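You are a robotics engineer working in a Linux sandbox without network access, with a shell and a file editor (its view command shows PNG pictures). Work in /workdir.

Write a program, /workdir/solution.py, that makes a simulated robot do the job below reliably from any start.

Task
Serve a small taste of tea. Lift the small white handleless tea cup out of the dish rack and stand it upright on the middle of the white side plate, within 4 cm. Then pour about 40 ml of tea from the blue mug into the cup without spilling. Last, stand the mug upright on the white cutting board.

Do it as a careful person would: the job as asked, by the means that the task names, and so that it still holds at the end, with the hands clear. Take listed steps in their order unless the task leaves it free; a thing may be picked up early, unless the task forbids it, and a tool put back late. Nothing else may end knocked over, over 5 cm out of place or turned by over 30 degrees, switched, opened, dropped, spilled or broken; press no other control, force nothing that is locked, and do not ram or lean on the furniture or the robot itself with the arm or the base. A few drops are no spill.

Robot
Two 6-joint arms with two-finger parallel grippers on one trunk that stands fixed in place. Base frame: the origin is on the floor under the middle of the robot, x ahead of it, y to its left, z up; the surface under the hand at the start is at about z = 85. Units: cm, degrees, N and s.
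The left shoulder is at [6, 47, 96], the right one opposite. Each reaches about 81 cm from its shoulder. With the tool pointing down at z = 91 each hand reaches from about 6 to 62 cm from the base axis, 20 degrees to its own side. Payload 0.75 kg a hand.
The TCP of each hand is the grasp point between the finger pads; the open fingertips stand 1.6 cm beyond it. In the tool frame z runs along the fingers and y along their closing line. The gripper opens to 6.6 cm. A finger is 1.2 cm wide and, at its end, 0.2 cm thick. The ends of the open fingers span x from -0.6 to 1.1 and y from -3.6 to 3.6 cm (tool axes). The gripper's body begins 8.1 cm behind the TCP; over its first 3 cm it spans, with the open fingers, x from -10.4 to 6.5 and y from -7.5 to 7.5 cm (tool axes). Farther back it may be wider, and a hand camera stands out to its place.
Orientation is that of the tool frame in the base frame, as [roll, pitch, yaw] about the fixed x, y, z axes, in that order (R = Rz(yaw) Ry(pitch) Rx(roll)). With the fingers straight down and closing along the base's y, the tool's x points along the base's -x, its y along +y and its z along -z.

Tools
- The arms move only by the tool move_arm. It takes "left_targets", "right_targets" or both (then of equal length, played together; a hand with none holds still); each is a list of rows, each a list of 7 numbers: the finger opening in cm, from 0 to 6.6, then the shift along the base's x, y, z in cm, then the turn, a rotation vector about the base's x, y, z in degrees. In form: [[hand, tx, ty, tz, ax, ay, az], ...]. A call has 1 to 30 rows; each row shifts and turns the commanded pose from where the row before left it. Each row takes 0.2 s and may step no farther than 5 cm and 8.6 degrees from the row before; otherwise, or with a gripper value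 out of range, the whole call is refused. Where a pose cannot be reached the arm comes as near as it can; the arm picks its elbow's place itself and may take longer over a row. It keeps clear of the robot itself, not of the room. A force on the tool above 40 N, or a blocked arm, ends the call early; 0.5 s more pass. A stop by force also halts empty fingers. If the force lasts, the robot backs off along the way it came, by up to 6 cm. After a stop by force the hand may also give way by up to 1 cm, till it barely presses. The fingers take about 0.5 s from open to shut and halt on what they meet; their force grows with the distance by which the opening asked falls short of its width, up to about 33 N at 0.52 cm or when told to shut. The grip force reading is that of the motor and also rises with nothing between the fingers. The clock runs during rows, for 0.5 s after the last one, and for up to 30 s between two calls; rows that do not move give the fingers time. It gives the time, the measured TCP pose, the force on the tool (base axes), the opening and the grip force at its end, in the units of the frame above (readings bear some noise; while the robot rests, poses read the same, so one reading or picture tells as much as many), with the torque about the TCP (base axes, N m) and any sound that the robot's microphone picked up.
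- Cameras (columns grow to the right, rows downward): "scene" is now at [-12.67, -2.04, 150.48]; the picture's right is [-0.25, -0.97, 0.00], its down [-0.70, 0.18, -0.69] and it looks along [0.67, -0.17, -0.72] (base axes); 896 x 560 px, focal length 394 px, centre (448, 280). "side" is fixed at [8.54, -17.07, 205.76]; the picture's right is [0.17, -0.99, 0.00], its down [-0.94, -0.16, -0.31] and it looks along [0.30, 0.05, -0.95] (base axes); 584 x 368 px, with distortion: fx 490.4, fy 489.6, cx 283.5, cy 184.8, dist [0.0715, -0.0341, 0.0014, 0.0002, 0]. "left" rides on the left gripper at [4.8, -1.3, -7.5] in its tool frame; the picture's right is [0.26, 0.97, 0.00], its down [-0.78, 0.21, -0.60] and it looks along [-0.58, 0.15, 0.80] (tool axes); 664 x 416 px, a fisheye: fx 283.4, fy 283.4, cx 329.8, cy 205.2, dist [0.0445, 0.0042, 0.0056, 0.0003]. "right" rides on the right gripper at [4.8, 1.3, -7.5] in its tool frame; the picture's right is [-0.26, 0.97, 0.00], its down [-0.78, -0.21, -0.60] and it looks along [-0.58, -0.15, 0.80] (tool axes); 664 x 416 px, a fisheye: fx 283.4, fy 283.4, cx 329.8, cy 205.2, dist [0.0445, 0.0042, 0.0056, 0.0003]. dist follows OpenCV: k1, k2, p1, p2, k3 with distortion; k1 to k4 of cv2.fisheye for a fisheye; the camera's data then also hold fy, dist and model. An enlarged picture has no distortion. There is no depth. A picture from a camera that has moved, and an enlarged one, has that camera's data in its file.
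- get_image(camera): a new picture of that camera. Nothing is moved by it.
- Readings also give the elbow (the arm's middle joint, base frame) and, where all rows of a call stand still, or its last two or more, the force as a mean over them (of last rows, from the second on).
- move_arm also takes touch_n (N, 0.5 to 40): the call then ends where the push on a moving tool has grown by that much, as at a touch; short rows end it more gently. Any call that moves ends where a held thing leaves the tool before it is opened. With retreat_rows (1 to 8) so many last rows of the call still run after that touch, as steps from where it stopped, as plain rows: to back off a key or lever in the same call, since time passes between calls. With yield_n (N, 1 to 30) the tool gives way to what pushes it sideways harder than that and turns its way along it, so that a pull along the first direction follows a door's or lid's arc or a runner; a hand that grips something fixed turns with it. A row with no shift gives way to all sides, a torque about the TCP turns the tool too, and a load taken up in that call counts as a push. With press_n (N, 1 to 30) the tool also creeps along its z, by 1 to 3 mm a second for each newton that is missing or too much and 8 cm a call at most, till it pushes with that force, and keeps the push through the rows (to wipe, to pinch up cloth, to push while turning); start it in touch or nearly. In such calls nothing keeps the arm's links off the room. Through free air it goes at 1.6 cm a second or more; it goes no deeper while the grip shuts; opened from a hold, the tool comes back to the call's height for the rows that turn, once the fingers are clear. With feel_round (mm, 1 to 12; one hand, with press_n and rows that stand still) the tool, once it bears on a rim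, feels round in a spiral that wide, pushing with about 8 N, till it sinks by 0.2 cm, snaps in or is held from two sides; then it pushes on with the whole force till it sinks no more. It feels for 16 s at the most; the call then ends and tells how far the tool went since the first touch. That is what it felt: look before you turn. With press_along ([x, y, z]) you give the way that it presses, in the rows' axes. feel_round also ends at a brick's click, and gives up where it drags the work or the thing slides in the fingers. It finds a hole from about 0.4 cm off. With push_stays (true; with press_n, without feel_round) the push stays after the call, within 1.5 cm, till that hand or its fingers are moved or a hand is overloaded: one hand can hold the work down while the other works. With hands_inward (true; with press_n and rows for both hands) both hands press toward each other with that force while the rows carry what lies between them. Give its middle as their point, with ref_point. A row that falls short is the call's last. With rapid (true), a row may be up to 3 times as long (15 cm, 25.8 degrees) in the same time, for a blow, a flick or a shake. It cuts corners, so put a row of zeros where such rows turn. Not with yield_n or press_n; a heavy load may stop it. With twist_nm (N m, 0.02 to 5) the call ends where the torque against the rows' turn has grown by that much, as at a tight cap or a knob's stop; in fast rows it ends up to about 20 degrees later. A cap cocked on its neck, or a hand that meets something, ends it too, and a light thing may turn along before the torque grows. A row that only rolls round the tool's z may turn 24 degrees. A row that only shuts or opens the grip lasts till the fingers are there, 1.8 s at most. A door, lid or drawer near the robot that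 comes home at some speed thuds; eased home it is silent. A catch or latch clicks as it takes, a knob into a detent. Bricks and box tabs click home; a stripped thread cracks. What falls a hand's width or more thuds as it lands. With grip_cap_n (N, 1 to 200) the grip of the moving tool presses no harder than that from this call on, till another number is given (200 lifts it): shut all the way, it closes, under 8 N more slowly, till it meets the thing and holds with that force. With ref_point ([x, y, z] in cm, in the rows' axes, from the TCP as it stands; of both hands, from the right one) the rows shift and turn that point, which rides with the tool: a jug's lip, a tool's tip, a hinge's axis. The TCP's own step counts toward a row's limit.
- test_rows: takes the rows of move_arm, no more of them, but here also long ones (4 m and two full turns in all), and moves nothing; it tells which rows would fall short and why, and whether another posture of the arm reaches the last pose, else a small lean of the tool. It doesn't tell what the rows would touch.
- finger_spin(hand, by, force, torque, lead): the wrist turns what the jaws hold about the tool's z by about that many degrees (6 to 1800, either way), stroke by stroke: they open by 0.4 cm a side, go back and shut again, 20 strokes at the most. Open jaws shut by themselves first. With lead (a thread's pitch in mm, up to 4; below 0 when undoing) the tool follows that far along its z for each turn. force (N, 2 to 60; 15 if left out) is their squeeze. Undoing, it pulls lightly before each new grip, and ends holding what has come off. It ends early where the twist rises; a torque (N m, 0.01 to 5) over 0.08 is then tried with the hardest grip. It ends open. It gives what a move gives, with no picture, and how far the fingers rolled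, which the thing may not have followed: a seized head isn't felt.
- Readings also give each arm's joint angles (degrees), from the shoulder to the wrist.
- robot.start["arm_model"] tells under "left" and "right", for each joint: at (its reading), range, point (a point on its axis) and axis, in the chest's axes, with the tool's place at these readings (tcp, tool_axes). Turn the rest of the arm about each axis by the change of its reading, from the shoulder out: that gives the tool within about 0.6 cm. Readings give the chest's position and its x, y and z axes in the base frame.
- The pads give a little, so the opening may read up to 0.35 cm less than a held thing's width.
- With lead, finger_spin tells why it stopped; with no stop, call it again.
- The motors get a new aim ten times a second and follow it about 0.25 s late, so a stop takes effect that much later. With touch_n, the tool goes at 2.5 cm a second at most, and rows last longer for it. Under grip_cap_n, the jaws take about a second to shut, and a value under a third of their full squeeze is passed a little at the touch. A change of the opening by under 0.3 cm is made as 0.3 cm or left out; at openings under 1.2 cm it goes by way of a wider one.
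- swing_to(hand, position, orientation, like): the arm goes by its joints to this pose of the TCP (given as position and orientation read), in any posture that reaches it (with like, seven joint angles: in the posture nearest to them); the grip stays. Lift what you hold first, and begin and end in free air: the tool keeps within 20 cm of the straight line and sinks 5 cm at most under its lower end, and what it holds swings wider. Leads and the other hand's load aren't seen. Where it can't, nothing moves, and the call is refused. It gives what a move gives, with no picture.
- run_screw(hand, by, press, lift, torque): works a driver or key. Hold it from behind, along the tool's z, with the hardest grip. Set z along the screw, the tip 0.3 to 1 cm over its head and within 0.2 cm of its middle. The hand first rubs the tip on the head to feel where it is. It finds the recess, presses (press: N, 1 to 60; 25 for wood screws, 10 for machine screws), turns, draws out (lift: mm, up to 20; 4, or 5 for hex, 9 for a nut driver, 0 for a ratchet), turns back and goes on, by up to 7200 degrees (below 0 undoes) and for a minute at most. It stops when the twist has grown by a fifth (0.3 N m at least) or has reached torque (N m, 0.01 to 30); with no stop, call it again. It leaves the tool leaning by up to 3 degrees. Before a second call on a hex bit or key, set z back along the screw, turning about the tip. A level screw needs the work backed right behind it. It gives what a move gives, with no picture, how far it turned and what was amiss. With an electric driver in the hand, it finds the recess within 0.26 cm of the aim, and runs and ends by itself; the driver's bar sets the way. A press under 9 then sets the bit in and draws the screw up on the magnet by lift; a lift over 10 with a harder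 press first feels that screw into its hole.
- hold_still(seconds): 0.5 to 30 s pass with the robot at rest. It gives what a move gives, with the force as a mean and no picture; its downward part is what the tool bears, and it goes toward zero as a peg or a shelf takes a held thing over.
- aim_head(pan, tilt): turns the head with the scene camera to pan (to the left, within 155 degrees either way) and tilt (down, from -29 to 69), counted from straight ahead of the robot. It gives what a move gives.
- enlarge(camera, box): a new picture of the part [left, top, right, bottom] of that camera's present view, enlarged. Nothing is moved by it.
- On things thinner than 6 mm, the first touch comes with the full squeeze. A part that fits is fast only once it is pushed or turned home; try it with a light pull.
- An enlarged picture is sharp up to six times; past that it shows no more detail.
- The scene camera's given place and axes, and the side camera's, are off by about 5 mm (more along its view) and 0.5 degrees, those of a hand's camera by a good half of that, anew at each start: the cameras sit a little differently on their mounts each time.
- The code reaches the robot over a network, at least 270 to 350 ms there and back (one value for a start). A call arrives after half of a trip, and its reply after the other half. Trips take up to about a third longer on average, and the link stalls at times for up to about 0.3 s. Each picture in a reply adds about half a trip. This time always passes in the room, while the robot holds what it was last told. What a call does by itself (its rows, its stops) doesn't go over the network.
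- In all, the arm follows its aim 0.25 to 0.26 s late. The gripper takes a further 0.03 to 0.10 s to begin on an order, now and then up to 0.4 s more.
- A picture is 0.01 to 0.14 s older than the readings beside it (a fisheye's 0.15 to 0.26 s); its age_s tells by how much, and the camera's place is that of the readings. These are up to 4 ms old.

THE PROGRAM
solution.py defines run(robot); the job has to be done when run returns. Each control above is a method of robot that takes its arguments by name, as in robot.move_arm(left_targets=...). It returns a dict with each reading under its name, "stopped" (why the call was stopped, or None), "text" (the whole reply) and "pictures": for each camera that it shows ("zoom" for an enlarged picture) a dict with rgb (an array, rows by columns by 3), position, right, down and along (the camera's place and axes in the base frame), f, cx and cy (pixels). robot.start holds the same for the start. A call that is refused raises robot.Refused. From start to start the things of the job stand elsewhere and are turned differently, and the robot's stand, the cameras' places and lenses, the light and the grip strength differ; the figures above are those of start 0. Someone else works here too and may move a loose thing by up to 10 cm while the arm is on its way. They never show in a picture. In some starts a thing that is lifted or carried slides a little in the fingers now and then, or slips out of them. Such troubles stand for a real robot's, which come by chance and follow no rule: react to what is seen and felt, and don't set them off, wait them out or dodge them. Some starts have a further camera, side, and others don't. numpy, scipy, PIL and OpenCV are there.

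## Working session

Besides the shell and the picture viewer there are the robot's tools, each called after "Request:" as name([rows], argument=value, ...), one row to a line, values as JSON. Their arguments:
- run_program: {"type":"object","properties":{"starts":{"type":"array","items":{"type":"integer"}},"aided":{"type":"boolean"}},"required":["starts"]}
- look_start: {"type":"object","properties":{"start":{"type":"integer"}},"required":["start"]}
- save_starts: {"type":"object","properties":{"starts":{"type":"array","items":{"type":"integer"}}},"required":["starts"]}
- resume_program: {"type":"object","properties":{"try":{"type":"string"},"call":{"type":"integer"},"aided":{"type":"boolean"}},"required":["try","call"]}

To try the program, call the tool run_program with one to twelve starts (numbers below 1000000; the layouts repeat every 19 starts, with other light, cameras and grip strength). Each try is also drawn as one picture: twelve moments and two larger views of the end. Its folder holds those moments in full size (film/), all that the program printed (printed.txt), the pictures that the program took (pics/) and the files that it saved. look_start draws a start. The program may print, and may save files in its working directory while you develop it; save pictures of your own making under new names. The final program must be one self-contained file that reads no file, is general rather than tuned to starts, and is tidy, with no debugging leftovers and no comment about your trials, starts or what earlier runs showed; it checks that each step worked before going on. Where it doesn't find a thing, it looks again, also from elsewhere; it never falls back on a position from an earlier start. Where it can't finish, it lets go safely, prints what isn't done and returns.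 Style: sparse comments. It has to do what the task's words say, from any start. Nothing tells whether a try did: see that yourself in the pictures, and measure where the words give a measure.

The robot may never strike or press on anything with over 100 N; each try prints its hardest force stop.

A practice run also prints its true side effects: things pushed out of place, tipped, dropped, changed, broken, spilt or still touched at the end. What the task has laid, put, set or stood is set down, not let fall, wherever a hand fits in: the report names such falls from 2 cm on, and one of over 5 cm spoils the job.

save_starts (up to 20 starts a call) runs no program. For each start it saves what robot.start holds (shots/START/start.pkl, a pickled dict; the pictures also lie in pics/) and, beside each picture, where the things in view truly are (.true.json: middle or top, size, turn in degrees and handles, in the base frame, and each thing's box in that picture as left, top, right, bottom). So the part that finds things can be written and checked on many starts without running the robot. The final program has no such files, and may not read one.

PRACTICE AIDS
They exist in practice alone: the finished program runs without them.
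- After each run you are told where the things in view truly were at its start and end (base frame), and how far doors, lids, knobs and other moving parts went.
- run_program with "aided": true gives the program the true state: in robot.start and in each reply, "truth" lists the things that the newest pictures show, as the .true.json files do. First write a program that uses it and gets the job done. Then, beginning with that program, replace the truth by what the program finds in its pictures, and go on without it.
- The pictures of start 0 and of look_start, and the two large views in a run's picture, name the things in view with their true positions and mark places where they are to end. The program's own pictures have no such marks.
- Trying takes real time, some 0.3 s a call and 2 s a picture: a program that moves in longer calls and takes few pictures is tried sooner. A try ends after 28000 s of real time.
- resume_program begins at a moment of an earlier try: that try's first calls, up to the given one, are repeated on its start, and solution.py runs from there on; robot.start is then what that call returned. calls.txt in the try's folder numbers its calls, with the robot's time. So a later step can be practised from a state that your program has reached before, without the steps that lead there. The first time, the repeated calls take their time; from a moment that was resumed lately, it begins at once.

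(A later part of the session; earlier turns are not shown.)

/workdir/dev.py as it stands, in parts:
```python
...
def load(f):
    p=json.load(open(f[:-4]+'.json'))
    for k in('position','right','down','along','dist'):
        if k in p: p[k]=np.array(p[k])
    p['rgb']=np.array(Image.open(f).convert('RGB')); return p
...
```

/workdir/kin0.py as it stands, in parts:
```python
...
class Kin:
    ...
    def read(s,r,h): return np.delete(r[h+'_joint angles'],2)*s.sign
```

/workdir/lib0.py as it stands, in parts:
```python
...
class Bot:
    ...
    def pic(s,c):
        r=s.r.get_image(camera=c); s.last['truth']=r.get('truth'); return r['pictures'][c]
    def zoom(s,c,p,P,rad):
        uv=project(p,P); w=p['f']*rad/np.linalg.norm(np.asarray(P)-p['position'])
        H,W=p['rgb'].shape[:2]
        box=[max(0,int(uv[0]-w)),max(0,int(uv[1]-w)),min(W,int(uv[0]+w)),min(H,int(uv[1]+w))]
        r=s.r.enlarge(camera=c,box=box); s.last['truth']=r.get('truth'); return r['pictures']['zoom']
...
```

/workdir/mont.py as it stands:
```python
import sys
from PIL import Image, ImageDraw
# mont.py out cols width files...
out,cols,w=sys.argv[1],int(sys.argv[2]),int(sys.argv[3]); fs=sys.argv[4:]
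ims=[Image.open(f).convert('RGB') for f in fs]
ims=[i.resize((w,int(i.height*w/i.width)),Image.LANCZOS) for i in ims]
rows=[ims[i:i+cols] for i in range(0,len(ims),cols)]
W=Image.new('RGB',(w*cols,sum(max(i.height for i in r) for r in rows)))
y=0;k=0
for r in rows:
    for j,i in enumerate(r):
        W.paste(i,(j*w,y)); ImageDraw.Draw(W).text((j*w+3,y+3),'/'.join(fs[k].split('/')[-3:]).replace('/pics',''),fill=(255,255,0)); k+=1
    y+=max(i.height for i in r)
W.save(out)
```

View /workdir/start0/pics/000_scene.png

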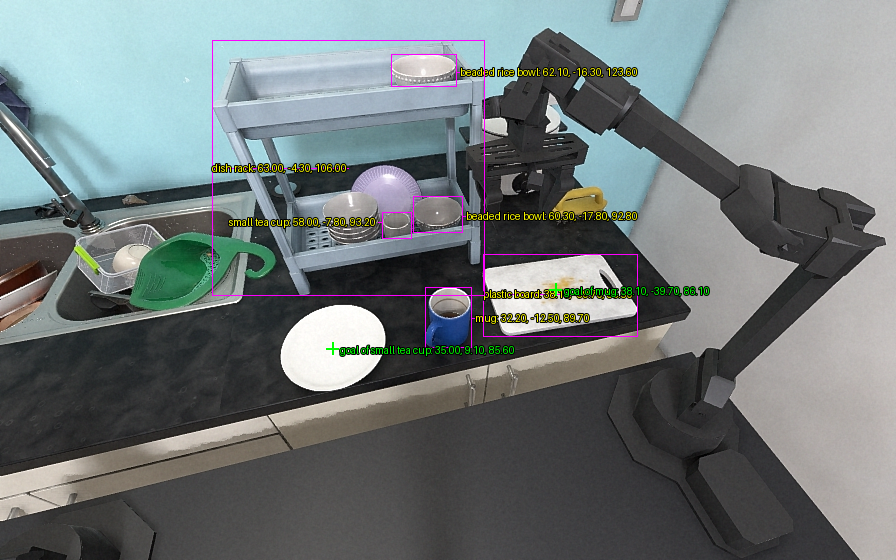

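```bash
cd /workdir; cat > tab2.py <<'E'
import pickle,json,numpy as np
for i in range(19):
    s=pickle.load(open(f'shots/{i}/start.pkl','rb'))
    T={}
    for c in s['pictures']:
        for t in json.load(open(f'shots/{i}/pics/000_{c}.true.json'))['things']:
            T.setdefault(t['name'],t)
    g=lambda n:(T[n].get('centre',T[n].get('top'))[:2],T[n]['yaw']) if n in T else None
    m=g('mug'); a=np.radians(m[1]); mb=np.array(m[0])-1.9*np.array([np.cos(a),np.sin(a)])
    pl=[n for n in T if 'plate' in n]
    print(i,'side' if 'side' in s['pictures'] else '    ','R',np.round(s['right_position']).astype(int),'L',np.round(s['left_position']).astype(int),'cup',g('small tea cup')[0],'mug',mb.round(1),m[1],'board',g('plastic board'),[ (n,g(n)[0]) for n in pl], 'chest',s['chest position'][:2])
print(list(T)); print(s['arm_model']['left']); print(s.keys())
E
python3 tab2.py
```

```text
0 side R [ 28 -22 118] L [ 30  47 117] cup [58.0, -7.8] mug [ 33.5 -13.9] 132.0 board ([38.1, -39.7], -94.0) [('side plate', [35.0, 9.1])] chest [-0.0, -0.01]
1 side R [ 30 -20 118] L [ 30  47 117] cup [58.0, -2.8] mug [40.4 -4. ] 166.0 board ([37.0, -31.0], -90.0) [('side plate', [37.9, 15.4])] chest [0.02, 0.0]
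2 side R [ 29 -20 118] L [ 30  47 117] cup [58.0, -7.8] mug [ 39.9 -24.3] 88.0 board ([40.5, -45.6], 4.0) [('side plate', [37.8, 11.8])] chest [0.0, 0.02]
3 side R [ 30 -19 117] L [ 30  47 117] cup [58.0, -7.8] mug [ 43.8 -11.8] 76.0 board ([41.6, -43.6], -82.0) [('side plate', [36.0, 11.3])] chest [0.0, 0.0]
4 side R [ 30 -19 117] L [ 30  47 117] cup [58.0, -2.8] mug [32.2 -0.3] -42.0 board ([40.5, -36.7], -3.0) [('side plate', [35.9, 23.6])] chest [-0.0, -0.0]
5 side R [ 30 -20 117] L [ 30  47 117] cup [58.0, -2.8] mug [34.9 -2.4] -47.0 board ([38.0, -40.1], -108.0) [('side plate', [34.7, 20.8])] chest [0.0, 0.0]
6 side R [ 26 -14 117] L [ 30  47 117] cup [58.0, -2.8] mug [41.8 -5.2] -91.0 board None [('side plate', [35.9, 15.2])] chest [0.01, 0.02]
7 side R [ 26 -13 118] L [ 30  47 117] cup [58.0, -2.8] mug [ 41.4 -15.5] 36.0 board ([40.8, -34.4], -174.0) [('side plate', [37.8, 17.5])] chest [-0.02, -0.0]
8 side R [ 25 -14 118] L [ 27  10 117] cup [58.0, -2.8] mug [39.7 -2.2] -122.0 board None [('side plate', [34.7, 23.2])] chest [0.0, -0.0]
9 side R [ 28 -22 118] L [ 30  47 117] cup [58.0, -2.8] mug [ 42.6 -15.6] -166.0 board ([39.5, -40.9], 33.0) [('side plate', [38.8, 16.0])] chest [0.01, 0.01]
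10 side R [ 29 -21 118] L [ 30  47 117] cup [58.0, -2.8] mug [ 44.8 -11.6] 76.0 board ([41.8, -41.4], -114.0) [('side plate', [36.8, 13.7])] chest [-0.01, 0.0]
11 side R [ 27 -11 117] L [ 27  10 117] cup [58.0, -2.8] mug [35.8  1.6] 149.0 board ([34.7, -33.7], 86.0) [('side plate', [37.2, 24.9])] chest [0.02, -0.01]
12 side R [ 30 -19 118] L [ 30  47 117] cup [58.0, -2.8] mug [35.9 -9.4] 73.0 board ([36.0, -38.7], 101.0) [('side plate', [40.4, 10.7])] chest [-0.01, 0.0]
13 side R [ 26 -14 117] L [ 30  47 117] cup [58.0, -2.8] mug [37.5 -7.7] 142.0 board ([38.4, -33.8], 175.0) [('side plate', [38.9, 18.8])] chest [0.01, -0.01]
14 side R [ 27 -23 120] L [ 30  47 116] cup [58.0, -7.8] mug [ 33.2 -19.1] 151.0 board ([40.7, -46.9], -40.0) [('side plate', [37.2, 18.1])] chest [0.0, 0.01]
15 side R [ 25 -14 118] L [ 27  11 117] cup [58.0, 2.2] mug [41.4 -6.3] 179.0 board ([39.8, -36.2], 37.0) [('side plate', [36.7, 22.1])] chest [-0.0, -0.0]
16 side R [ 29 -20 118] L [ 30  47 117] cup [58.0, -2.8] mug [34.9 -7. ] 178.0 board ([37.4, -34.0], -4.0) [('side plate', [36.2, 11.1])] chest [0.02, 0.0]
17 side R [ 30 -19 117] L [ 30  47 117] cup [58.0, -2.8] mug [ 38.6 -13.4] 60.0 board ([40.1, -36.5], -18.0) [('side plate', [39.0, 25.2])] chest [0.01, 0.0]
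18 side R [ 26 -14 117] L [ 30  47 117] cup [58.0, -2.8] mug [40.6 -8.3] 56.0 board None [('side plate', [38.0, 14.0])] chest [0.01, 0.0]
['small tea cup', 'side plate', 'mug', 'board', 'beaded rice bowl', 'dish rack', 'cream soup bowl']
{'at': [0.08, -18.58, 0.0, 88.11, -0.14, 110.94, 0.15], 'range': [[-175.0, 175.0], [-104.0, 70.0], [0.0, 0.0], [2.0, 178.0], [-175.0, 175.0], [-105.0, 126.0], [-175.0, 175.0]], 'point': [[6.0, 47.0, -4.81], [6.0, 47.0, 0.0], [6.0, 47.0, 0.0], [2.08, 47.01, 30.33], [20.82, 46.98, 37.33], [30.19, 46.97, 40.83], [30.1, 46.99, 30.35]], 'axis': [[0.0, 0.0, -1.0], [0.0014, 1.0, 0.0], [0.0, 0.0, 0.0], [0.0014, 1.0, 0.0], [-0.9368, 0.0013, -0.3498], [0.0006, 1.0, 0.0023], [0.0081, -0.0023, 1.0]], 'slides': [False, False, False, False, False, False, False], 'tcp': [30.03, 47.01, 20.85], 'tool_axes': [[-1.0, -0.0028, 0.0073], [-0.0028, 1.0, 0.0023], [-0.0073, 0.0023, -1.0]]}
dict_keys(['stopped', 'text', 'time', 'left_position', 'left_orientation', 'left_wrist_force', 'left_moment', 'left_opening', 'left_finger_force', 'left_joint angles', 'left_elbow', 'right_position', 'right_orientation', 'right_wrist_force', 'right_moment', 'right_opening', 'right_finger_force', 'right_joint angles', 'right_elbow', 'chest position', 'chest axes', 'head pan, tilt', 'pictures', 'arm_model'])
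```

View /workdir/runs/012_start3/pics/003_scene.png

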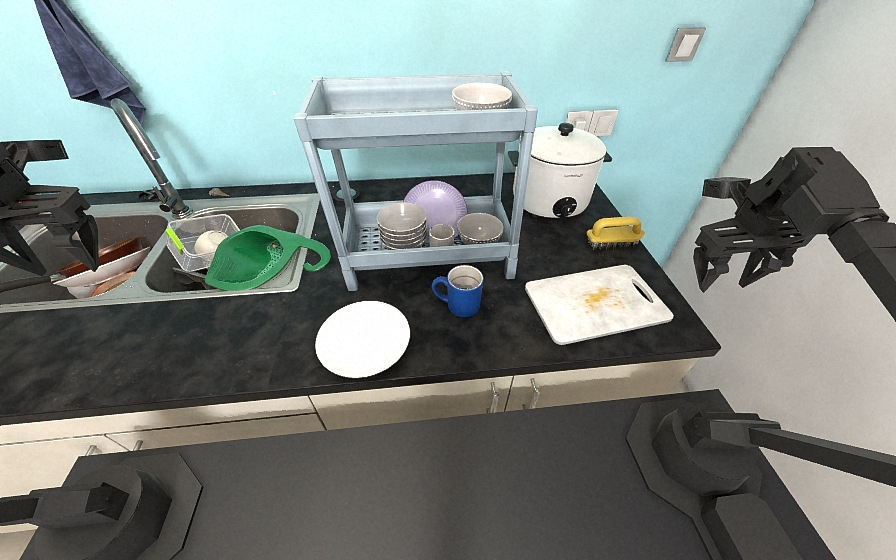

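```bash
cd /workdir; python3 - <<'E'
import json
for i in (6,8,18,0):
    for t in json.load(open(f'shots/{i}/pics/000_scene.true.json'))['things']:
        if 'board' in t['name']: print(i,t)
E
ls runs/012_start*/pics/*scene.png | grep -v 000_ | xargs python3 mont.py pics/a.png 3 660
```

```text
6 {'name': 'board', 'top': [41.0, -42.2, 86.1], 'size': [27.6, 17.1], 'yaw': 105.0}
8 {'name': 'board', 'top': [47.4, -39.8, 86.1], 'size': [27.6, 17.1], 'yaw': 88.0}
18 {'name': 'board', 'top': [43.5, -39.4, 86.1], 'size': [27.6, 17.1], 'yaw': 76.0}
0 {'name': 'board', 'top': [38.1, -39.7, 86.1], 'size': [27.6, 17.1], 'yaw': -94.0}
0 {'name': 'plastic board', 'centre': [38.1, -39.7, 85.5], 'size': [30.0, 19.0, 1.1], 'yaw': -94.0, 'tilt': 0, 'foot_top_z': [85.0, 86.1], 'box': [483, 254, 637, 336]}
```

View /workdir/pics/a.png

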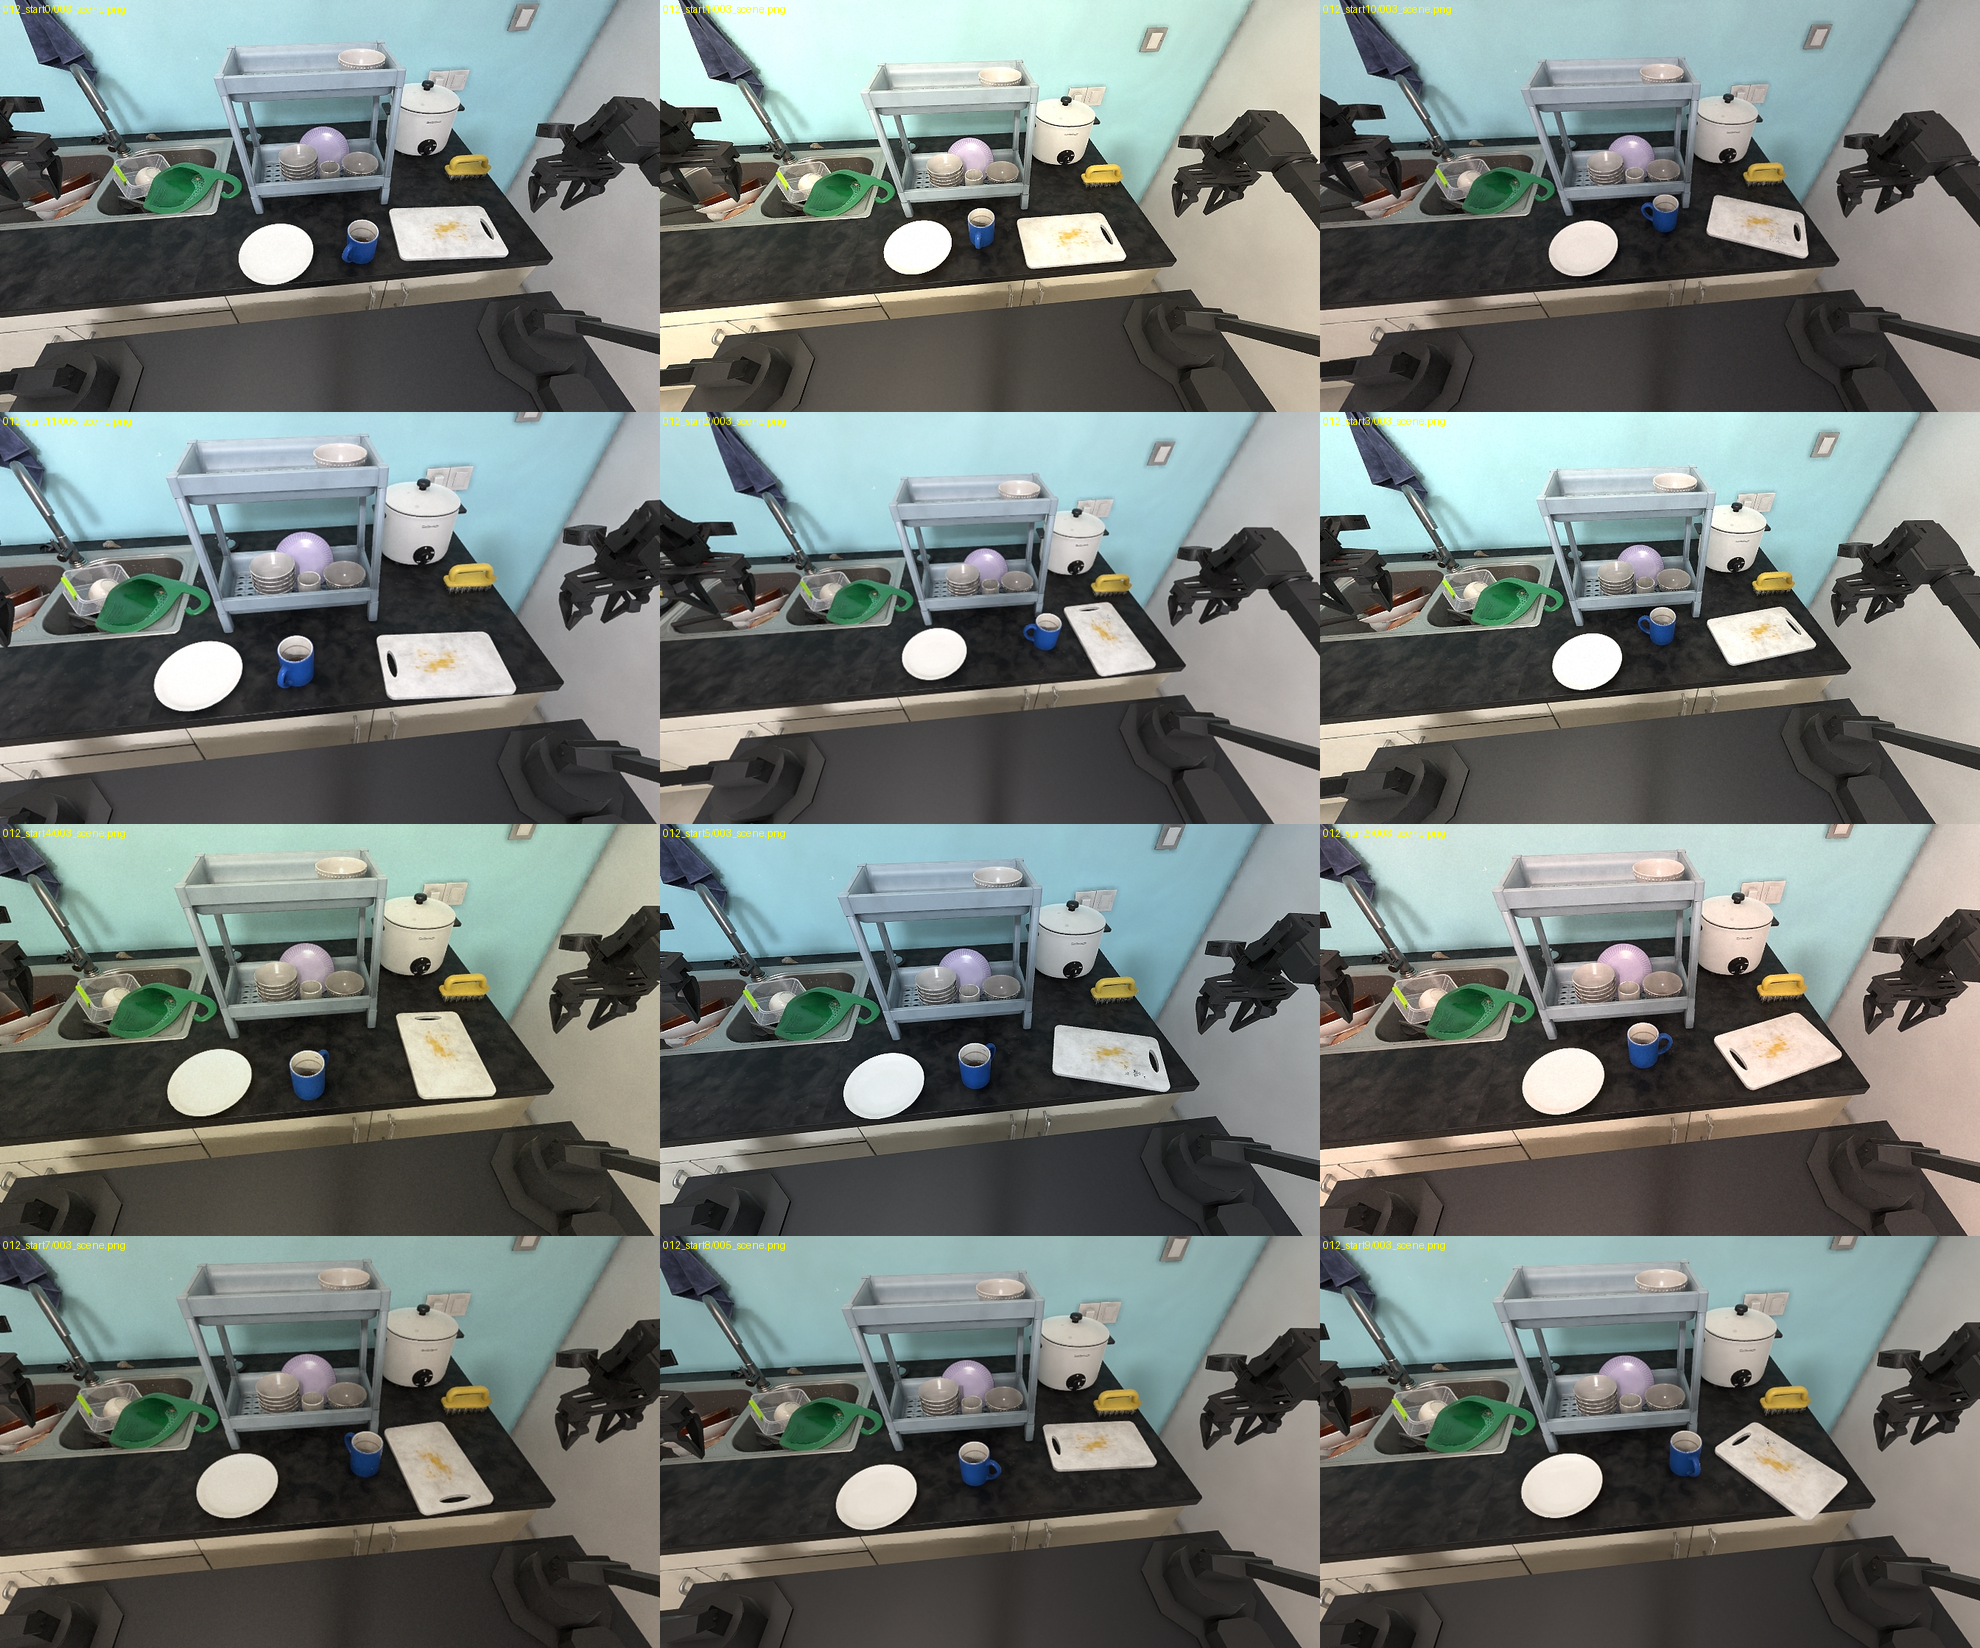

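```bash
mkdir -p /workdir/src && cd /workdir/src && cat > a_geom.py <<'E'
"""Serve a taste of tea: cup from the rack onto the plate, 40 ml from the mug, mug onto the board."""
from dataclasses import dataclass, replace

import cv2
import numpy as np
from scipy.optimize import brentq, least_squares
from scipy.spatial.transform import Rotation

norm = np.linalg.norm
UP = np.array([0.0, 0.0, 1.0])

COUNTER = 85.0
SERVING = 40.0
PLATE_RADIUS, PLATE_WELL, PLATE_RIM = 10.0, 0.6, 2.0
BOARD_HALF, BOARD_THICK = np.array([15.0, 9.5]), 1.1
RACK_HALF, RACK_DEPTH, RACK_SHELF, RACK_RAIL, RACK_TIER = 21.3, 22.0, 4.7, 11.3, 35.0


class Setback(Exception):
    """A step did not work; look again and retry."""


@dataclass(frozen=True)
class Kind:
    name: str
    radius: float
    inner: float
    height: float
    depth: float
    edges: tuple


# edges: circles of the rim as (radius, +1 if it is darker outside, else -1)
CUP = Kind('cup', 3.1, 2.8, 7.0, 6.6, ((3.1, 1), (2.8, -1)))
MUG = Kind('mug', 3.9, 3.5, 9.5, 9.1, ((3.82, 1),))
HANDLE = np.array([[4.6, 0, -2.0], [6.0, 0, -2.0], [7.0, 0, -3.2], [7.2, 0, -4.6], [6.7, 0, -6.1],
                   [5.7, 0, -7.1], [4.5, 0, -7.4]])


@dataclass
class Place:
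    """Where a thing is; for a vessel, the middle of its rim and the way its handle points."""
    at: np.ndarray
    yaw: float = 0.0


# ---------------------------------------------------------------- geometry

def unit(v):
    return np.asarray(v, float) / norm(v)


def wrap(angle):
    return (angle + 180) % 360 - 180


def heading(angle):
    a = np.radians(angle)
    return np.stack([np.cos(a), np.sin(a), 0 * a], -1)


def bearing(v):
    return np.degrees(np.arctan2(v[1], v[0]))


def apart(a, b):
    return norm((np.asarray(a) - b)[..., :2], axis=-1)


def rot_y(angle):
    c, s = np.cos(np.radians(angle)), np.sin(np.radians(angle))
    return np.array([[c, 0, s], [0, 1, 0], [-s, 0, c]])


def rot_z(angle):
    c, s = np.cos(np.radians(angle)), np.sin(np.radians(angle))
    return np.array([[c, -s, 0], [s, c, 0], [0, 0, 1]])


def rotation(vector):
    return cv2.Rodrigues(np.radians(np.asarray(vector, float)))[0]


def rotvec(matrix):
    return Rotation.from_matrix(matrix).as_rotvec(degrees=True)


def angle_between(a, b):
    return np.degrees(np.arctan2(norm(np.cross(a, b)), a @ b))


def align(a, b):
    """The least rotation that takes direction a to direction b."""
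    axis = np.cross(a, b)
    return rotation(axis / (norm(axis) + 1e-12) * angle_between(a, b))


def across(n):
    a = unit(np.cross(n, [0.13, 0.99, 0.05] if abs(n[1]) < 0.9 else UP))
    return a, np.cross(n, a)


def ring(centre, normal, radius, count):
    a, b = across(normal)
    t = np.arange(count)[:, None] * 2 * np.pi / count
    return centre + radius * (np.cos(t) * a + np.sin(t) * b)


def grid(xs, ys, z):
    return np.stack(np.meshgrid(xs, ys, [z], indexing='ij'), -1)[:, :, 0]

E
cat > b_vis.py <<'E'

# ---------------------------------------------------------------- pictures

def project(pic, points):
    d = np.asarray(points, float) - pic['position']
    x, y, z = (d @ np.asarray(pic[axis]) for axis in ('right', 'down', 'along'))
    if pic.get('model') == 'fisheye':
        r = np.hypot(x, y) + 1e-9
        t = np.arctan2(r, z)
        scale = t * np.polyval([*pic['dist'][::-1], 1], t * t) / r
    else:
        scale = 1 / z
    return np.stack([pic['cx'] + pic['f'] * x * scale, pic['cy'] + pic.get('fy', pic['f']) * y * scale], -1)


def sample(image, uv):
    flat = uv.reshape(-1, 2).astype(np.float32)
    padded = np.concatenate([flat, np.zeros((-len(flat) % 1024, 2), np.float32)]).reshape(-1, 1024, 2)
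    out = cv2.remap(image, padded, None, cv2.INTER_LINEAR, borderMode=cv2.BORDER_REPLICATE)
    return out.reshape(-1, *image.shape[2:])[:len(flat)].reshape(*uv.shape[:-1], *image.shape[2:])


def whiteness(pic):
    return np.log(pic['rgb'].min(2).astype(np.float32) + 25)


def warmth(pic, floor=25):
    rgb = pic['rgb'].astype(np.float32) + floor
    return np.log(rgb[..., 0] / rgb[..., 2])


def blueness(pic):
    r, g, b = np.moveaxis(pic['rgb'].astype(np.float32) + 12, 2, 0)
    return np.clip((np.log(b / r) - 0.45) / 0.3, 0, 1) * np.clip(np.log(b / g) / 0.2, 0, 1)


def slopes(image, sigma):
    """Gradient, scaled so that a step gives its own height."""
    smooth = cv2.GaussianBlur(image, (0, 0), sigma)
    return np.dstack([cv2.Sobel(smooth, cv2.CV_32F, *order) for order in ((1, 0), (0, 1))]) * sigma * 2.5 / 8


def edge_parts(slope, normal):
    """The fall in brightness along the normal, and the slope across it."""
    gx, gy, nx, ny = slope[..., 0], slope[..., 1], normal[..., 0], normal[..., 1]
    return -(gx * nx + gy * ny), np.abs(gx * ny - gy * nx)


def edge_score(slope, normal, full):
    fall, cross = edge_parts(slope, normal)
    return np.clip((fall - 1.5 * cross) / full, 0, 1)


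def search_outline(pic, centre, span, shapes, step, blur, full):
    """Slide level outlines (points, normals) about centre; gives the best score, place and shape index."""
    pad = int(max(np.abs(points).max() for points, _ in shapes) / step) + 2
    nx, ny = (int(s / step) for s in span)
    plane = centre + grid(np.arange(-nx - pad, nx + pad + 1) * step, np.arange(-ny - pad, ny + pad + 1) * step, 0)
    slope = slopes(sample(whiteness(pic), project(pic, plane)), blur / step)[..., ::-1]
    found = []
    for index, (points, normals) in enumerate(shapes):
        total = 0
        for (i, j), normal in zip(np.round(points[:, :2] / step).astype(int) + pad, normals.astype(np.float32)):
            total = total + edge_score(slope[i:i + 2 * nx + 1, j:j + 2 * ny + 1], normal, full)
        i, j = np.unravel_index(total.argmax(), total.shape)
        found.append((total[i, j] / len(points), plane[i + pad, j + pad], index))
    return max(found, key=lambda f: f[0])


def circles(edges):
    out = heading(np.arange(0, 360, 9.0))
    return np.vstack([r * out for r, _ in edges]), np.vstack([sign * out for _, sign in edges])


def find_plate(pic):
    score, at, _ = search_outline(pic, np.array([42, 0, COUNTER + PLATE_RIM]), (18, 50),
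                                  [circles([(PLATE_RADIUS, 1)])], 0.25, 0.4, 0.5)
    return score, Place(at)


def find_board(pic):
    along = np.linspace(-0.8, 0.8, 9)
    points = [[s, t, 0] for s in (-1, 1) for t in along[::2]] + [[t, s, 0] for s in (-1, 1) for t in along]
    points, normals = np.array(points) * [*BOARD_HALF, 0], np.trunc(points)
    yaws = np.arange(0, 180, 5.0)
    shapes = [(points @ rot_z(yaw).T, normals @ rot_z(yaw).T) for yaw in yaws]
    score, at, index = search_outline(pic, np.array([42, -10, COUNTER + BOARD_THICK]), (18, 55),
                                      shapes, 0.5, 0.6, 0.8)
    return score, Place(at, yaws[index])


def find_rack(pic):
    """The rack's front: two pale legs and a rail over the dark counter. Gives the middle between its feet."""
    leg = RACK_HALF - 1.3
    legs = [[0, s * leg, z] for s in (-1, 1) for z in (0.8, 2.5, 4.5)]
    rail = [[0, y, z] for y in np.linspace(-16, 16, 3) for z in (8.6, 10.2)]
    beside = [[0, s * leg + d, z] for s in (-1, 1) for d in (-2.8, 2.8) for z in (0.8, 2.5)]
    under = [[0, y, 6.6] for y in np.linspace(-16, 16, 5)] + [[0, s * leg, -1.2] for s in (-1, 1)]
    bright = cv2.GaussianBlur(whiteness(pic), (0, 0), 1.5)
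    places = grid(np.arange(42, 62, 0.5), np.arange(-20, 20, 0.5), COUNTER).reshape(-1, 3)
    found = []
    for yaw in np.arange(-15, 16, 3.0):
        pale, dark = (sample(bright, project(pic, places[:, None] + np.array(part) @ rot_z(yaw).T))
                      for part in (legs + rail, beside + under))
        score = np.minimum(pale, np.median(pale, 1, keepdims=True)).mean(1) - dark.mean(1)
        found.append((score.max(), Place(places[score.argmax()], yaw)))
    return max(found, key=lambda f: f[0])


def find_mug(pic):
    """A blue wall under a mouth that is not blue."""
    places = grid(np.arange(25, 58, 0.5), np.arange(-62, 45, 0.5), COUNTER + MUG.height).reshape(-1, 3)
    facing = np.degrees(np.arctan2(*(pic['position'] - places)[:, 1::-1].T))
    side = places[:, None] + 3.7 * heading(facing[:, None] + np.linspace(-70, 70, 5))
    wall = np.concatenate([side - UP * drop for drop in (1.2, 4.5, 8)], 1)
    mouth = places[:, None] + 3.2 * heading(np.arange(0, 360, 45.0))
    blue = cv2.GaussianBlur(blueness(pic), (0, 0), 1.5)
    score = sample(blue, project(pic, wall)).mean(1) - sample(blue, project(pic, mouth)).mean(1)
    return score.max(), Place(places[score.argmax()])


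def find_handle(pic, rim):
    """The yaw at which a handle best explains the blue outside the mug's body."""
    body = np.zeros(pic['rgb'].shape[:2], np.uint8)
    ends = np.vstack([ring(rim - UP * drop, UP, MUG.radius + 0.15, 48) for drop in (0, MUG.height)])
    cv2.fillConvexPoly(body, cv2.convexHull(project(pic, ends).astype(np.int32)), 1)
    gain = (blueness(pic) - 0.4) * (1 - body)
    width = int(1.1 * pic['f'] / norm(rim - pic['position']))

    def score(yaw):
        line = project(pic, rim + HANDLE @ rot_z(yaw).T).astype(np.int32)
        return gain[cv2.polylines(np.zeros_like(body), [line], False, 1, width) > 0].sum()
    return max(np.arange(-180, 180, 4.0), key=score)


def outline(pic, centre, normal, radius, count):
    uv = project(pic, ring(centre, normal, radius, count))
    tangent = np.roll(uv, -1, 0) - np.roll(uv, 1, 0)
    out = np.c_[tangent[:, 1], -tangent[:, 0]]
    out /= norm(out, axis=1, keepdims=True) + 1e-9
    return uv, out * np.sign(np.sum(out * (uv - uv.mean(0))))


def fit_rim(pic, image, centre, normal, edges, span, depth, tilt, full=0.08):
    """Fit a rim's circles; span, depth and tilt say how far it may be off across the view, along it and in angle.

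    Gives its centre, its normal and the share of it that lies on edges in the picture.
    """
    view, distance = unit(centre - pic['position']), norm(centre - pic['position'])
    sideways = np.array(across(view))
    pixels = (project(pic, centre + 0.1 * sideways) - project(pic, centre)) * 10
    per_cm = norm(pixels[0])

    steps = np.arange(-span, span + 1e-6, 0.12)
    shifts = grid(steps, steps, 0).reshape(-1, 3)[:, :2]
    shifts = shifts[norm(shifts, axis=1) <= span]
    slope = slopes(image, max(1.0, 0.09 * per_cm))
    layers = int(depth / distance / 0.03)
    starts = []
    for farther in np.arange(-layers, layers + 1) * 0.03:
        middle, score = centre + view * distance * farther, 0
        for radius, sign in edges:
            uv, out = outline(pic, middle, normal, radius, 48)
            score = score + edge_score(sample(slope, uv + (shifts @ pixels)[:, None]), sign * out, full).mean(1)
        starts.append((score.max(), middle + shifts[score.argmax()] @ sideways * (1 + farther)))
    x = np.r_[max(starts, key=lambda s: s[0])[1], 0, 0]

    leans = np.array(across(normal))

    def pose(x):
        return x[:3], unit(normal + np.radians(x[3:]) @ leans)

    def misses(x):
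        return np.concatenate([((project(pic, ring(*pose(x), r, 120)) - uv) * out).sum(1) for r, uv, out in marks])

    def residuals(x):
        e = misses(x) / max(0.7, 0.2 * reach * per_cm)
        return np.r_[np.sqrt(weights * np.log1p(e * e)) * np.sign(e), 2 * x[3:] / tilt,
                     2 * (x[:3] - centre) @ view / depth]

    slope = slopes(image, max(1.0, 0.035 * per_cm))
    for reach in (0.3, 0.2, 0.12, 0.08):
        s = np.linspace(-1, 1, 25) * max(2.0, reach * per_cm)
        marks, weights = [], np.zeros(0)
        for radius, sign in edges:
            uv, out = outline(pic, *pose(x), radius, 120)
            fall, cross = edge_parts(sample(slope, uv[:, None] + s[:, None] * out[:, None]), sign * out[:, None])
            inner = fall[:, 1:-1]
            peak = (inner >= fall[:, 2:]) & (inner >= fall[:, :-2]) & (inner > 1.5 * cross[:, 1:-1])
            merit = peak * np.minimum(inner / full, 2) * np.exp(-0.7 * (s[1:-1] / s[-1]) ** 2)
            k = merit.argmax(1) + 1
            lo, mid, hi = (fall[np.arange(120), k + d] for d in (-1, 0, 1))
            offset = s[k] + (s[1] - s[0]) * np.clip(0.5 * (lo - hi) / np.minimum(lo - 2 * mid + hi, -1e-9), -0.5, 0.5)
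            inside = ((uv > 2) & (uv < np.array(image.shape[::-1]) - 3)).all(1)
            marks.append((radius, uv + offset[:, None] * out, out))
            weights = np.r_[weights, np.minimum(merit.max(1), 1) * (merit.max(1) > 0.25) * inside]
        x = least_squares(residuals, x, method='lm', max_nfev=60).x
    return *pose(x), float(np.mean((weights > 0) * (np.abs(misses(x)) < max(1.0, 0.04 * per_cm))))


def fit_vessel(pic, kind, centre, normal, span, depth, tilt):
    image = warmth(pic) if kind is MUG else whiteness(pic)
    return fit_rim(pic, image, centre, normal, kind.edges, span, depth, tilt)

E
cd .. && cat > tv1.py <<'E'
import glob,json,time,sys
exec(open('src/a_geom.py').read()); exec(open('src/b_vis.py').read())
from dev import load,draw
np.set_printoptions(precision=1,suppress=True,linewidth=200)
for i in range(12):
    d=f'runs/012_start{i}'; T={t['name']:t for t in json.load(open(d+'/truth.json'))}
    p=load(sorted(glob.glob(d+'/pics/*scene.png'))[-1]); Z=[load(f) for f in sorted(glob.glob(d+'/pics/*zoom.png'))]
    t0=time.time()
    sp,pl=find_plate(p); sb,bo=find_board(p); sr,ra=find_rack(p); sm,mu=find_mug(p)
    t1=time.time()
    m=np.array(T['mug']['centre'])-1.9*heading(T['mug']['yaw']); m[2]=94.5
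    C,n,q=fit_vessel(Z[0],MUG,mu.at,UP,1.5,.3,1); yaw=find_handle(Z[0],C)
    sc,c,_=search_outline(Z[2],ra.at+rot_z(ra.yaw)@[9,0,11.7],(7,18),[circles(CUP.edges)],.1,.12,.15)
    C2,n2,q2=fit_vessel(Z[1],CUP,c,UP,1,.3,1)
    e=lambda a,n:(a-T[n].get('centre',T[n].get('top')))[:2]
    print(i,f'plate {sp:.2f}',e(pl.at,'side plate'),f'board {sb:.2f}',e(bo.at,'board'),round((bo.yaw-T['board']['yaw']+90)%180-90),f'rack {sr:.2f}',e(ra.at,'dish rack'),ra.yaw,f'mug {sm:.2f}',(mu.at-m)[:2],C-m,f'{q:.2f}',wrap(yaw-T['mug']['yaw']),f'cup {sc:.2f}',e(c,'small tea cup'),e(C2,'small tea cup'),f'{q2:.2f} t {t1-t0:.1f} {time.time()-t1:.1f}')
E
python3 tv1.py
```

```text
Traceback (most recent call last):
  File "/workdir/tv1.py", line 16, in <module>
    print(i,f'plate {sp:.2f}',e(pl.at,'side plate'),f'board {sb:.2f}',e(bo.at,'board'),round((bo.yaw-T['board']['yaw']+90)%180-90),f'rack {sr:.2f}',e(ra.at,'dish rack'),ra.yaw,f'mug {sm:.2f}',(mu.at-m)[:2],C-m,f'{q:.2f}',wrap(yaw-T['mug']['yaw']),f'cup {sc:.2f}',e(c,'small tea cup'),e(C2,'small tea cup'),f'{q2:.2f} t {t1-t0:.1f} {time.time()-t1:.1f}')
                                                                                                                                                    ~^^^^^^^^^^^^^^^^^^^
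  File "/workdir/tv1.py", line 15, in <lambda>
    e=lambda a,n:(a-T[n].get('centre',T[n].get('top')))[:2]
                    ~^^^
KeyError: 'dish rack'
```

```bash
cd /workdir; sed -i "s/    t0=time.time()/    t0=time.time(); T['dish rack']={'centre':np.array(T['small tea cup']['centre'])+[-6,3.5,0]}/" tv1.py; python3 tv1.py
```

```text
0 plate 1.00 [ 0.  -0.6] board 0.97 [0.4 0.2] -1 rack 0.90 [-0.5 -0.7] 0.0 mug 0.88 [ 0.5 -0.1] [ 0.4 -0.2 -0.1] 0.88 0.0 cup 0.70 [ 0.1 -0.3] [ 0.7 -0.4] 0.91 t 0.2 0.1
1 plate 1.00 [-1.1  0.1] board 1.00 [-1.5  1. ] 0 rack 0.97 [-2.  -0.2] 0.0 mug 0.76 [-0.9  0.5] [-1.3  0.3  0. ] 0.85 14.0 cup 0.72 [-1.4  0.3] [-0.7  0.2] 0.95 t 0.1 0.2
2 plate 1.00 [ 0.2 -0.3] board 0.93 [0.  0.1] 1 rack 0.70 [-1.5 -0.2] -6.0 mug 0.89 [ 0.1 -0.2] [-0.  -0.2  0.1] 0.95 -4.0 cup 0.66 [ 0.2 -0.4] [ 0.4 -0.5] 0.92 t 0.1 0.1
3 plate 1.00 [0.  0.7] board 1.00 [-0.1  1.6] 2 rack 0.90 [-0.5  0.3] 0.0 mug 0.87 [0.2 1.3] [-0.   1.2 -0. ] 0.71 -4.0 cup 0.78 [-0.1  1. ] [0.4 0.9] 0.93 t 0.1 0.1
4 plate 1.00 [0.6 0.4] board 0.92 [ 0.5 -0.3] -2 rack 0.95 [ 0.5 -0.7] 0.0 mug 0.88 [ 0.8 -0.2] [ 0.4 -0.1  0.9] 0.70 -2.0 cup 0.76 [ 1.2 -0.1] [ 0.6 -0.1] 0.95 t 0.1 0.2
5 plate 1.00 [-0.2  0.7] board 0.93 [0.5 0.1] 3 rack 0.90 [0.  0.3] 0.0 mug 0.90 [0.1 0.4] [-0.5  0.4  1. ] 0.78 3.0 cup 0.74 [0.7 0.8] [-0.1  0.8] 0.97 t 0.1 0.2
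6 plate 1.00 [0.1 0.1] board 0.98 [1.  0.7] 0 rack 0.95 [ 0.  -0.2] 0.0 mug 0.85 [0.7 0.2] [ 0.7  0.3 -0.2] 0.88 3.0 cup 0.77 [0.4 0.5] [0.8 0.4] 0.96 t 0.1 0.1
7 plate 1.00 [1. 0.] board 0.93 [ 0.7 -0.6] -1 rack 0.75 [ 0.  -0.7] -3.0 mug 0.86 [ 0.6 -0.5] [ 0.5 -0.5  0.5] 0.94 0.0 cup 0.72 [ 1.2 -0.6] [ 0.5 -0.6] 0.96 t 0.1 0.1
8 plate 1.00 [0.3 0.6] board 0.83 [ 0.6 -0.2] 2 rack 0.91 [ 0.  -0.2] 0.0 mug 0.90 [0.3 0.2] [-0.1 -0.   0.7] 0.91 2.0 cup 0.72 [ 1. -0.] [0.2 0. ] 0.96 t 0.1 0.1
9 plate 1.00 [-0.  -0.2] board 0.89 [ 0.5 -0.1] 2 rack 0.74 [-0.5 -0.7] -3.0 mug 0.88 [-0.1 -0.4] [-0.2 -0.2  0.3] 0.89 2.0 cup 0.75 [ 0.3 -0.2] [ 0.2 -0.2] 0.97 t 0.1 0.1
10 plate 1.00 [-0.3 -0.2] board 0.98 [-0.8  0.4] -1 rack 0.83 [-1.  -1.2] 0.0 mug 0.88 [-0.3  0.1] [-0.1  0.  -0.3] 0.95 -4.0 cup 0.73 [-0.5 -0.2] [-0.1 -0.3] 0.98 t 0.1 0.1
11 plate 1.00 [-1.2 -0.4] board 0.89 [-0.7  0.7] -1 rack 0.87 [-2.  -0.2] 0.0 mug 0.91 [-1.3  0.4] [-1.4  0.1  0.1] 0.80 -1.0 cup 0.62 [-1.6  0.3] [-0.5  0.2] 0.95 t 0.1 0.2
```

```bash
cd /workdir; ls runs/007_start0/pics/*.png runs/009_start0/pics/*.png runs/010_start0/pics/*.png | xargs -n1 basename | tr '\n' ' '; cat runs/007_start0/printed.txt | cut -c1-200 | head -40; python3 mont.py pics/a.png 3 640 $(ls runs/007_start0/pics/*right.png | tail -9)
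```

```text
000_left.png 000_right.png 000_scene.png 000_side.png 002_scene.png 006_right.png 007_zoom.png 009_right.png 017_right.png 019_right.png 023_right.png 024_zoom.png 027_right.png 032_right.png 044_right.png 045_zoom.png 050_right.png 054_right.png 057_right.png 044_scene.png 049_right.png 050_zoom.png 057_right.png 060_right.png 071_right.png 076_scene.png 079_left.png 080_zoom.png 085_left.png 090_left.png 091_zoom.png 095_left.png 097_left.png 098_zoom.png 101_zoom.png 102_left.png 103_zoom.png 106_zoom.png 107_left.png 108_zoom.png 110_zoom.png 111_left.png 112_zoom.png 114_zoom.png 115_left.png 117_zoom.png 119_zoom.png 120_left.png 121_zoom.png 123_zoom.png 124_left.png 125_zoom.png 128_zoom.png 129_left.png 130_zoom.png 132_zoom.png 133_left.png 134_zoom.png 136_zoom.png 137_left.png 138_zoom.png 141_zoom.png 142_left.png 143_zoom.png 145_zoom.png 146_left.png 147_zoom.png 150_zoom.png 151_left.png 152_zoom.png 155_zoom.png 156_left.png 157_zoom.png  t=7.5 right at [ 55.46 -10.76 101.28] err [ 0.11  0.11 -0.5 ] [0.03 0.1  0.08] [ 0.  -0.1 -0.1] gain [0.99 1.17] q [ 32  26  71  17  43 -26] open 6.6
FIT [57.65 -7.54 96.48] [-0.26  1.52 57.28] 0.9333333333333333
 t=10.8 right at [55.22 -6.65 98.76] err [ 0.   -0.1  -0.02] [ 0.1 -0.2 -0.1] gain [1.01 1.46] q [ 37  32  67  14  40 -21] open 2.6
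 t=19.9 right at [56.04 -5.57 95.93] err [0.11 0.17 0.69] [0.19 0.16 0.65] [0.18 0.14 0.65] [0.15 0.11 0.66] [0.05 0.06 0.65] [ 0.4 -0.6 -0.4] gain [1.01 1.67] q [ 37  36  66  14  37 -21] open 2.56
   TRUE  small tea cup ([57.9, -7.9, 93.2], -90.0, 0, [89.7, 96.7])
grip 0.91 33.2 [1.8, 2.2, 14.6] [55.79 -5.59 95.62]
   TRUE  small tea cup ([57.7, -8.0, 93.3], -92.0, 3, [89.7, 97.0])
 t=28.0 right at [ 56.05  -5.76 102.62] err [-0.59 -0.61 -3.13] [ 0.06 -0.13  0.14] [ 0.1 -0.  -0.2] gain [1.19 1.7 ] q [ 37  34  56  12  49 -17] open 0.62
   TRUE  small tea cup ([58.3, -7.7, 100.1], -83.0, 10, [95.9, 104.3])
   TRUE  dish rack ([62.8, -4.4, 106.0], -90.0, 0, [85.0, 127.0])
 t=32.6 right at [ 44.77  -5.72 102.2 ] err [-0.22 -0.09 -0.28] [-0.2  0.  -0. ] gain [1.19 1.7 ] q [46 16 86  4 37 -7] open 0.61
   TRUE  small tea cup ([47.1, -7.7, 99.6], -83.0, 10, [95.4, 103.8])
 t=40.2 right at [32.99 10.57 92.71] err [-0.07  0.23 -0.39] [-0.12  0.17  0.42] [-0.04 -0.13 -0.19] [-0.1  0.2 -0.3] gain [1.11 1.7 ] q [66 35 74 -8 30 12] open 0.6
   TRUE  small tea cup ([35.8, 8.9, 89.9], -73.0, 10, [85.8, 94.1])
   down 0.25 [33.04 10.49 92.46] [2.1, 3.3, 5.2]
   down 0.24 [33.09 10.67 92.22] [4.1, 8.4, 8.6]
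   down 0.03 [33.01 10.67 92.19] [2.9, 7.2, 6.4]
   down 0.04 [32.93 10.69 92.15] [0.8, 4.8, 7.1]
   TRUE  small tea cup ([35.8, 9.0, 89.5], -72.0, 10, [85.3, 93.8])
 t=47.3 right at [32.95 10.65 92.16] err [ 0.02 -0.04  0.01] [-0.1  0.3 -0.3] gain [1.11 1.43] q [66 35 74 -9 29 13] open 0.6
grip 2.6 0.2 [-3.5, -8.4, -1.9] [32.92 10.64 92.16]
   TRUE  small tea cup ([35.6, 8.9, 89.1], -64.0, 0, [85.6, 92.6])
 t=52.6 right at [32.21  9.25 99.07] err [ 0.04 -0.09 -0.09] [0.2 0.3 0.1] gain [1.06 1.43] q [66 28 73 -6 38 10] open 2.6
   TRUE  small tea cup ([35.6, 8.9, 89.1], -65.0, 0, [85.6, 92.6])
[[-0.67  0.74  0.  ]
 [ 0.74  0.67  0.  ]
 [ 0.    0.   -1.  ]]
 t=59.1 right at [ 33.73 -13.85 101.6 ] err [0.26 0.06 0.1 ] [-0.1  0.1 -0.4] gain [1.06 1.43] q [50 15 79  0 86 98] open 6.6
FIT [ 33.65 -13.37  95.3 ] [ 1.97  2.5  57.21] 0.9166666666666666
 t=62.1 right at [ 30.88 -16.01  97.87] err [-0.06 -0.2   0.07] [-0.1  0.1  0.1] gain [1.06 1.43] q [51  9 94  0 77 99] open 3.0
 t=64.4 right at [ 30.9  -15.65  93.24] err [-0.04  0.16 -0.06] [-0.1  0.1  0.2] gain [0.91 1.43] q [52 12 99  0 69 99] open 3.0
   TRUE  mug ([32.2, -12.5, 89.7], 132.0, 0, [85.0, 94.5])
grip 0.53 32.9 [4.6, 3.7, 7.2] [ 31.01 -15.68  93.08]
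   TRUE  mug ([32.3, -12.2, 89.8], 136.0, 0, [85.0, 94.5])
 t=70.5 right at [ 30.98 -15.86  96.35] err [-0.13 -0.08 -0.37] [ 0.04 -0.05  0.05] [-0.2  0.2  0.1] gain [1.  1.6] q [51 10 96  0 74 99] open 0.49
   TRUE  mug ([31.9, -12.2, 92.9], 141.0, 2, [88.0, 97.8])
   TRUE  mug ([32.0, -12.2, 93.2], 141.0, 2, [88.2, 98.1])
```

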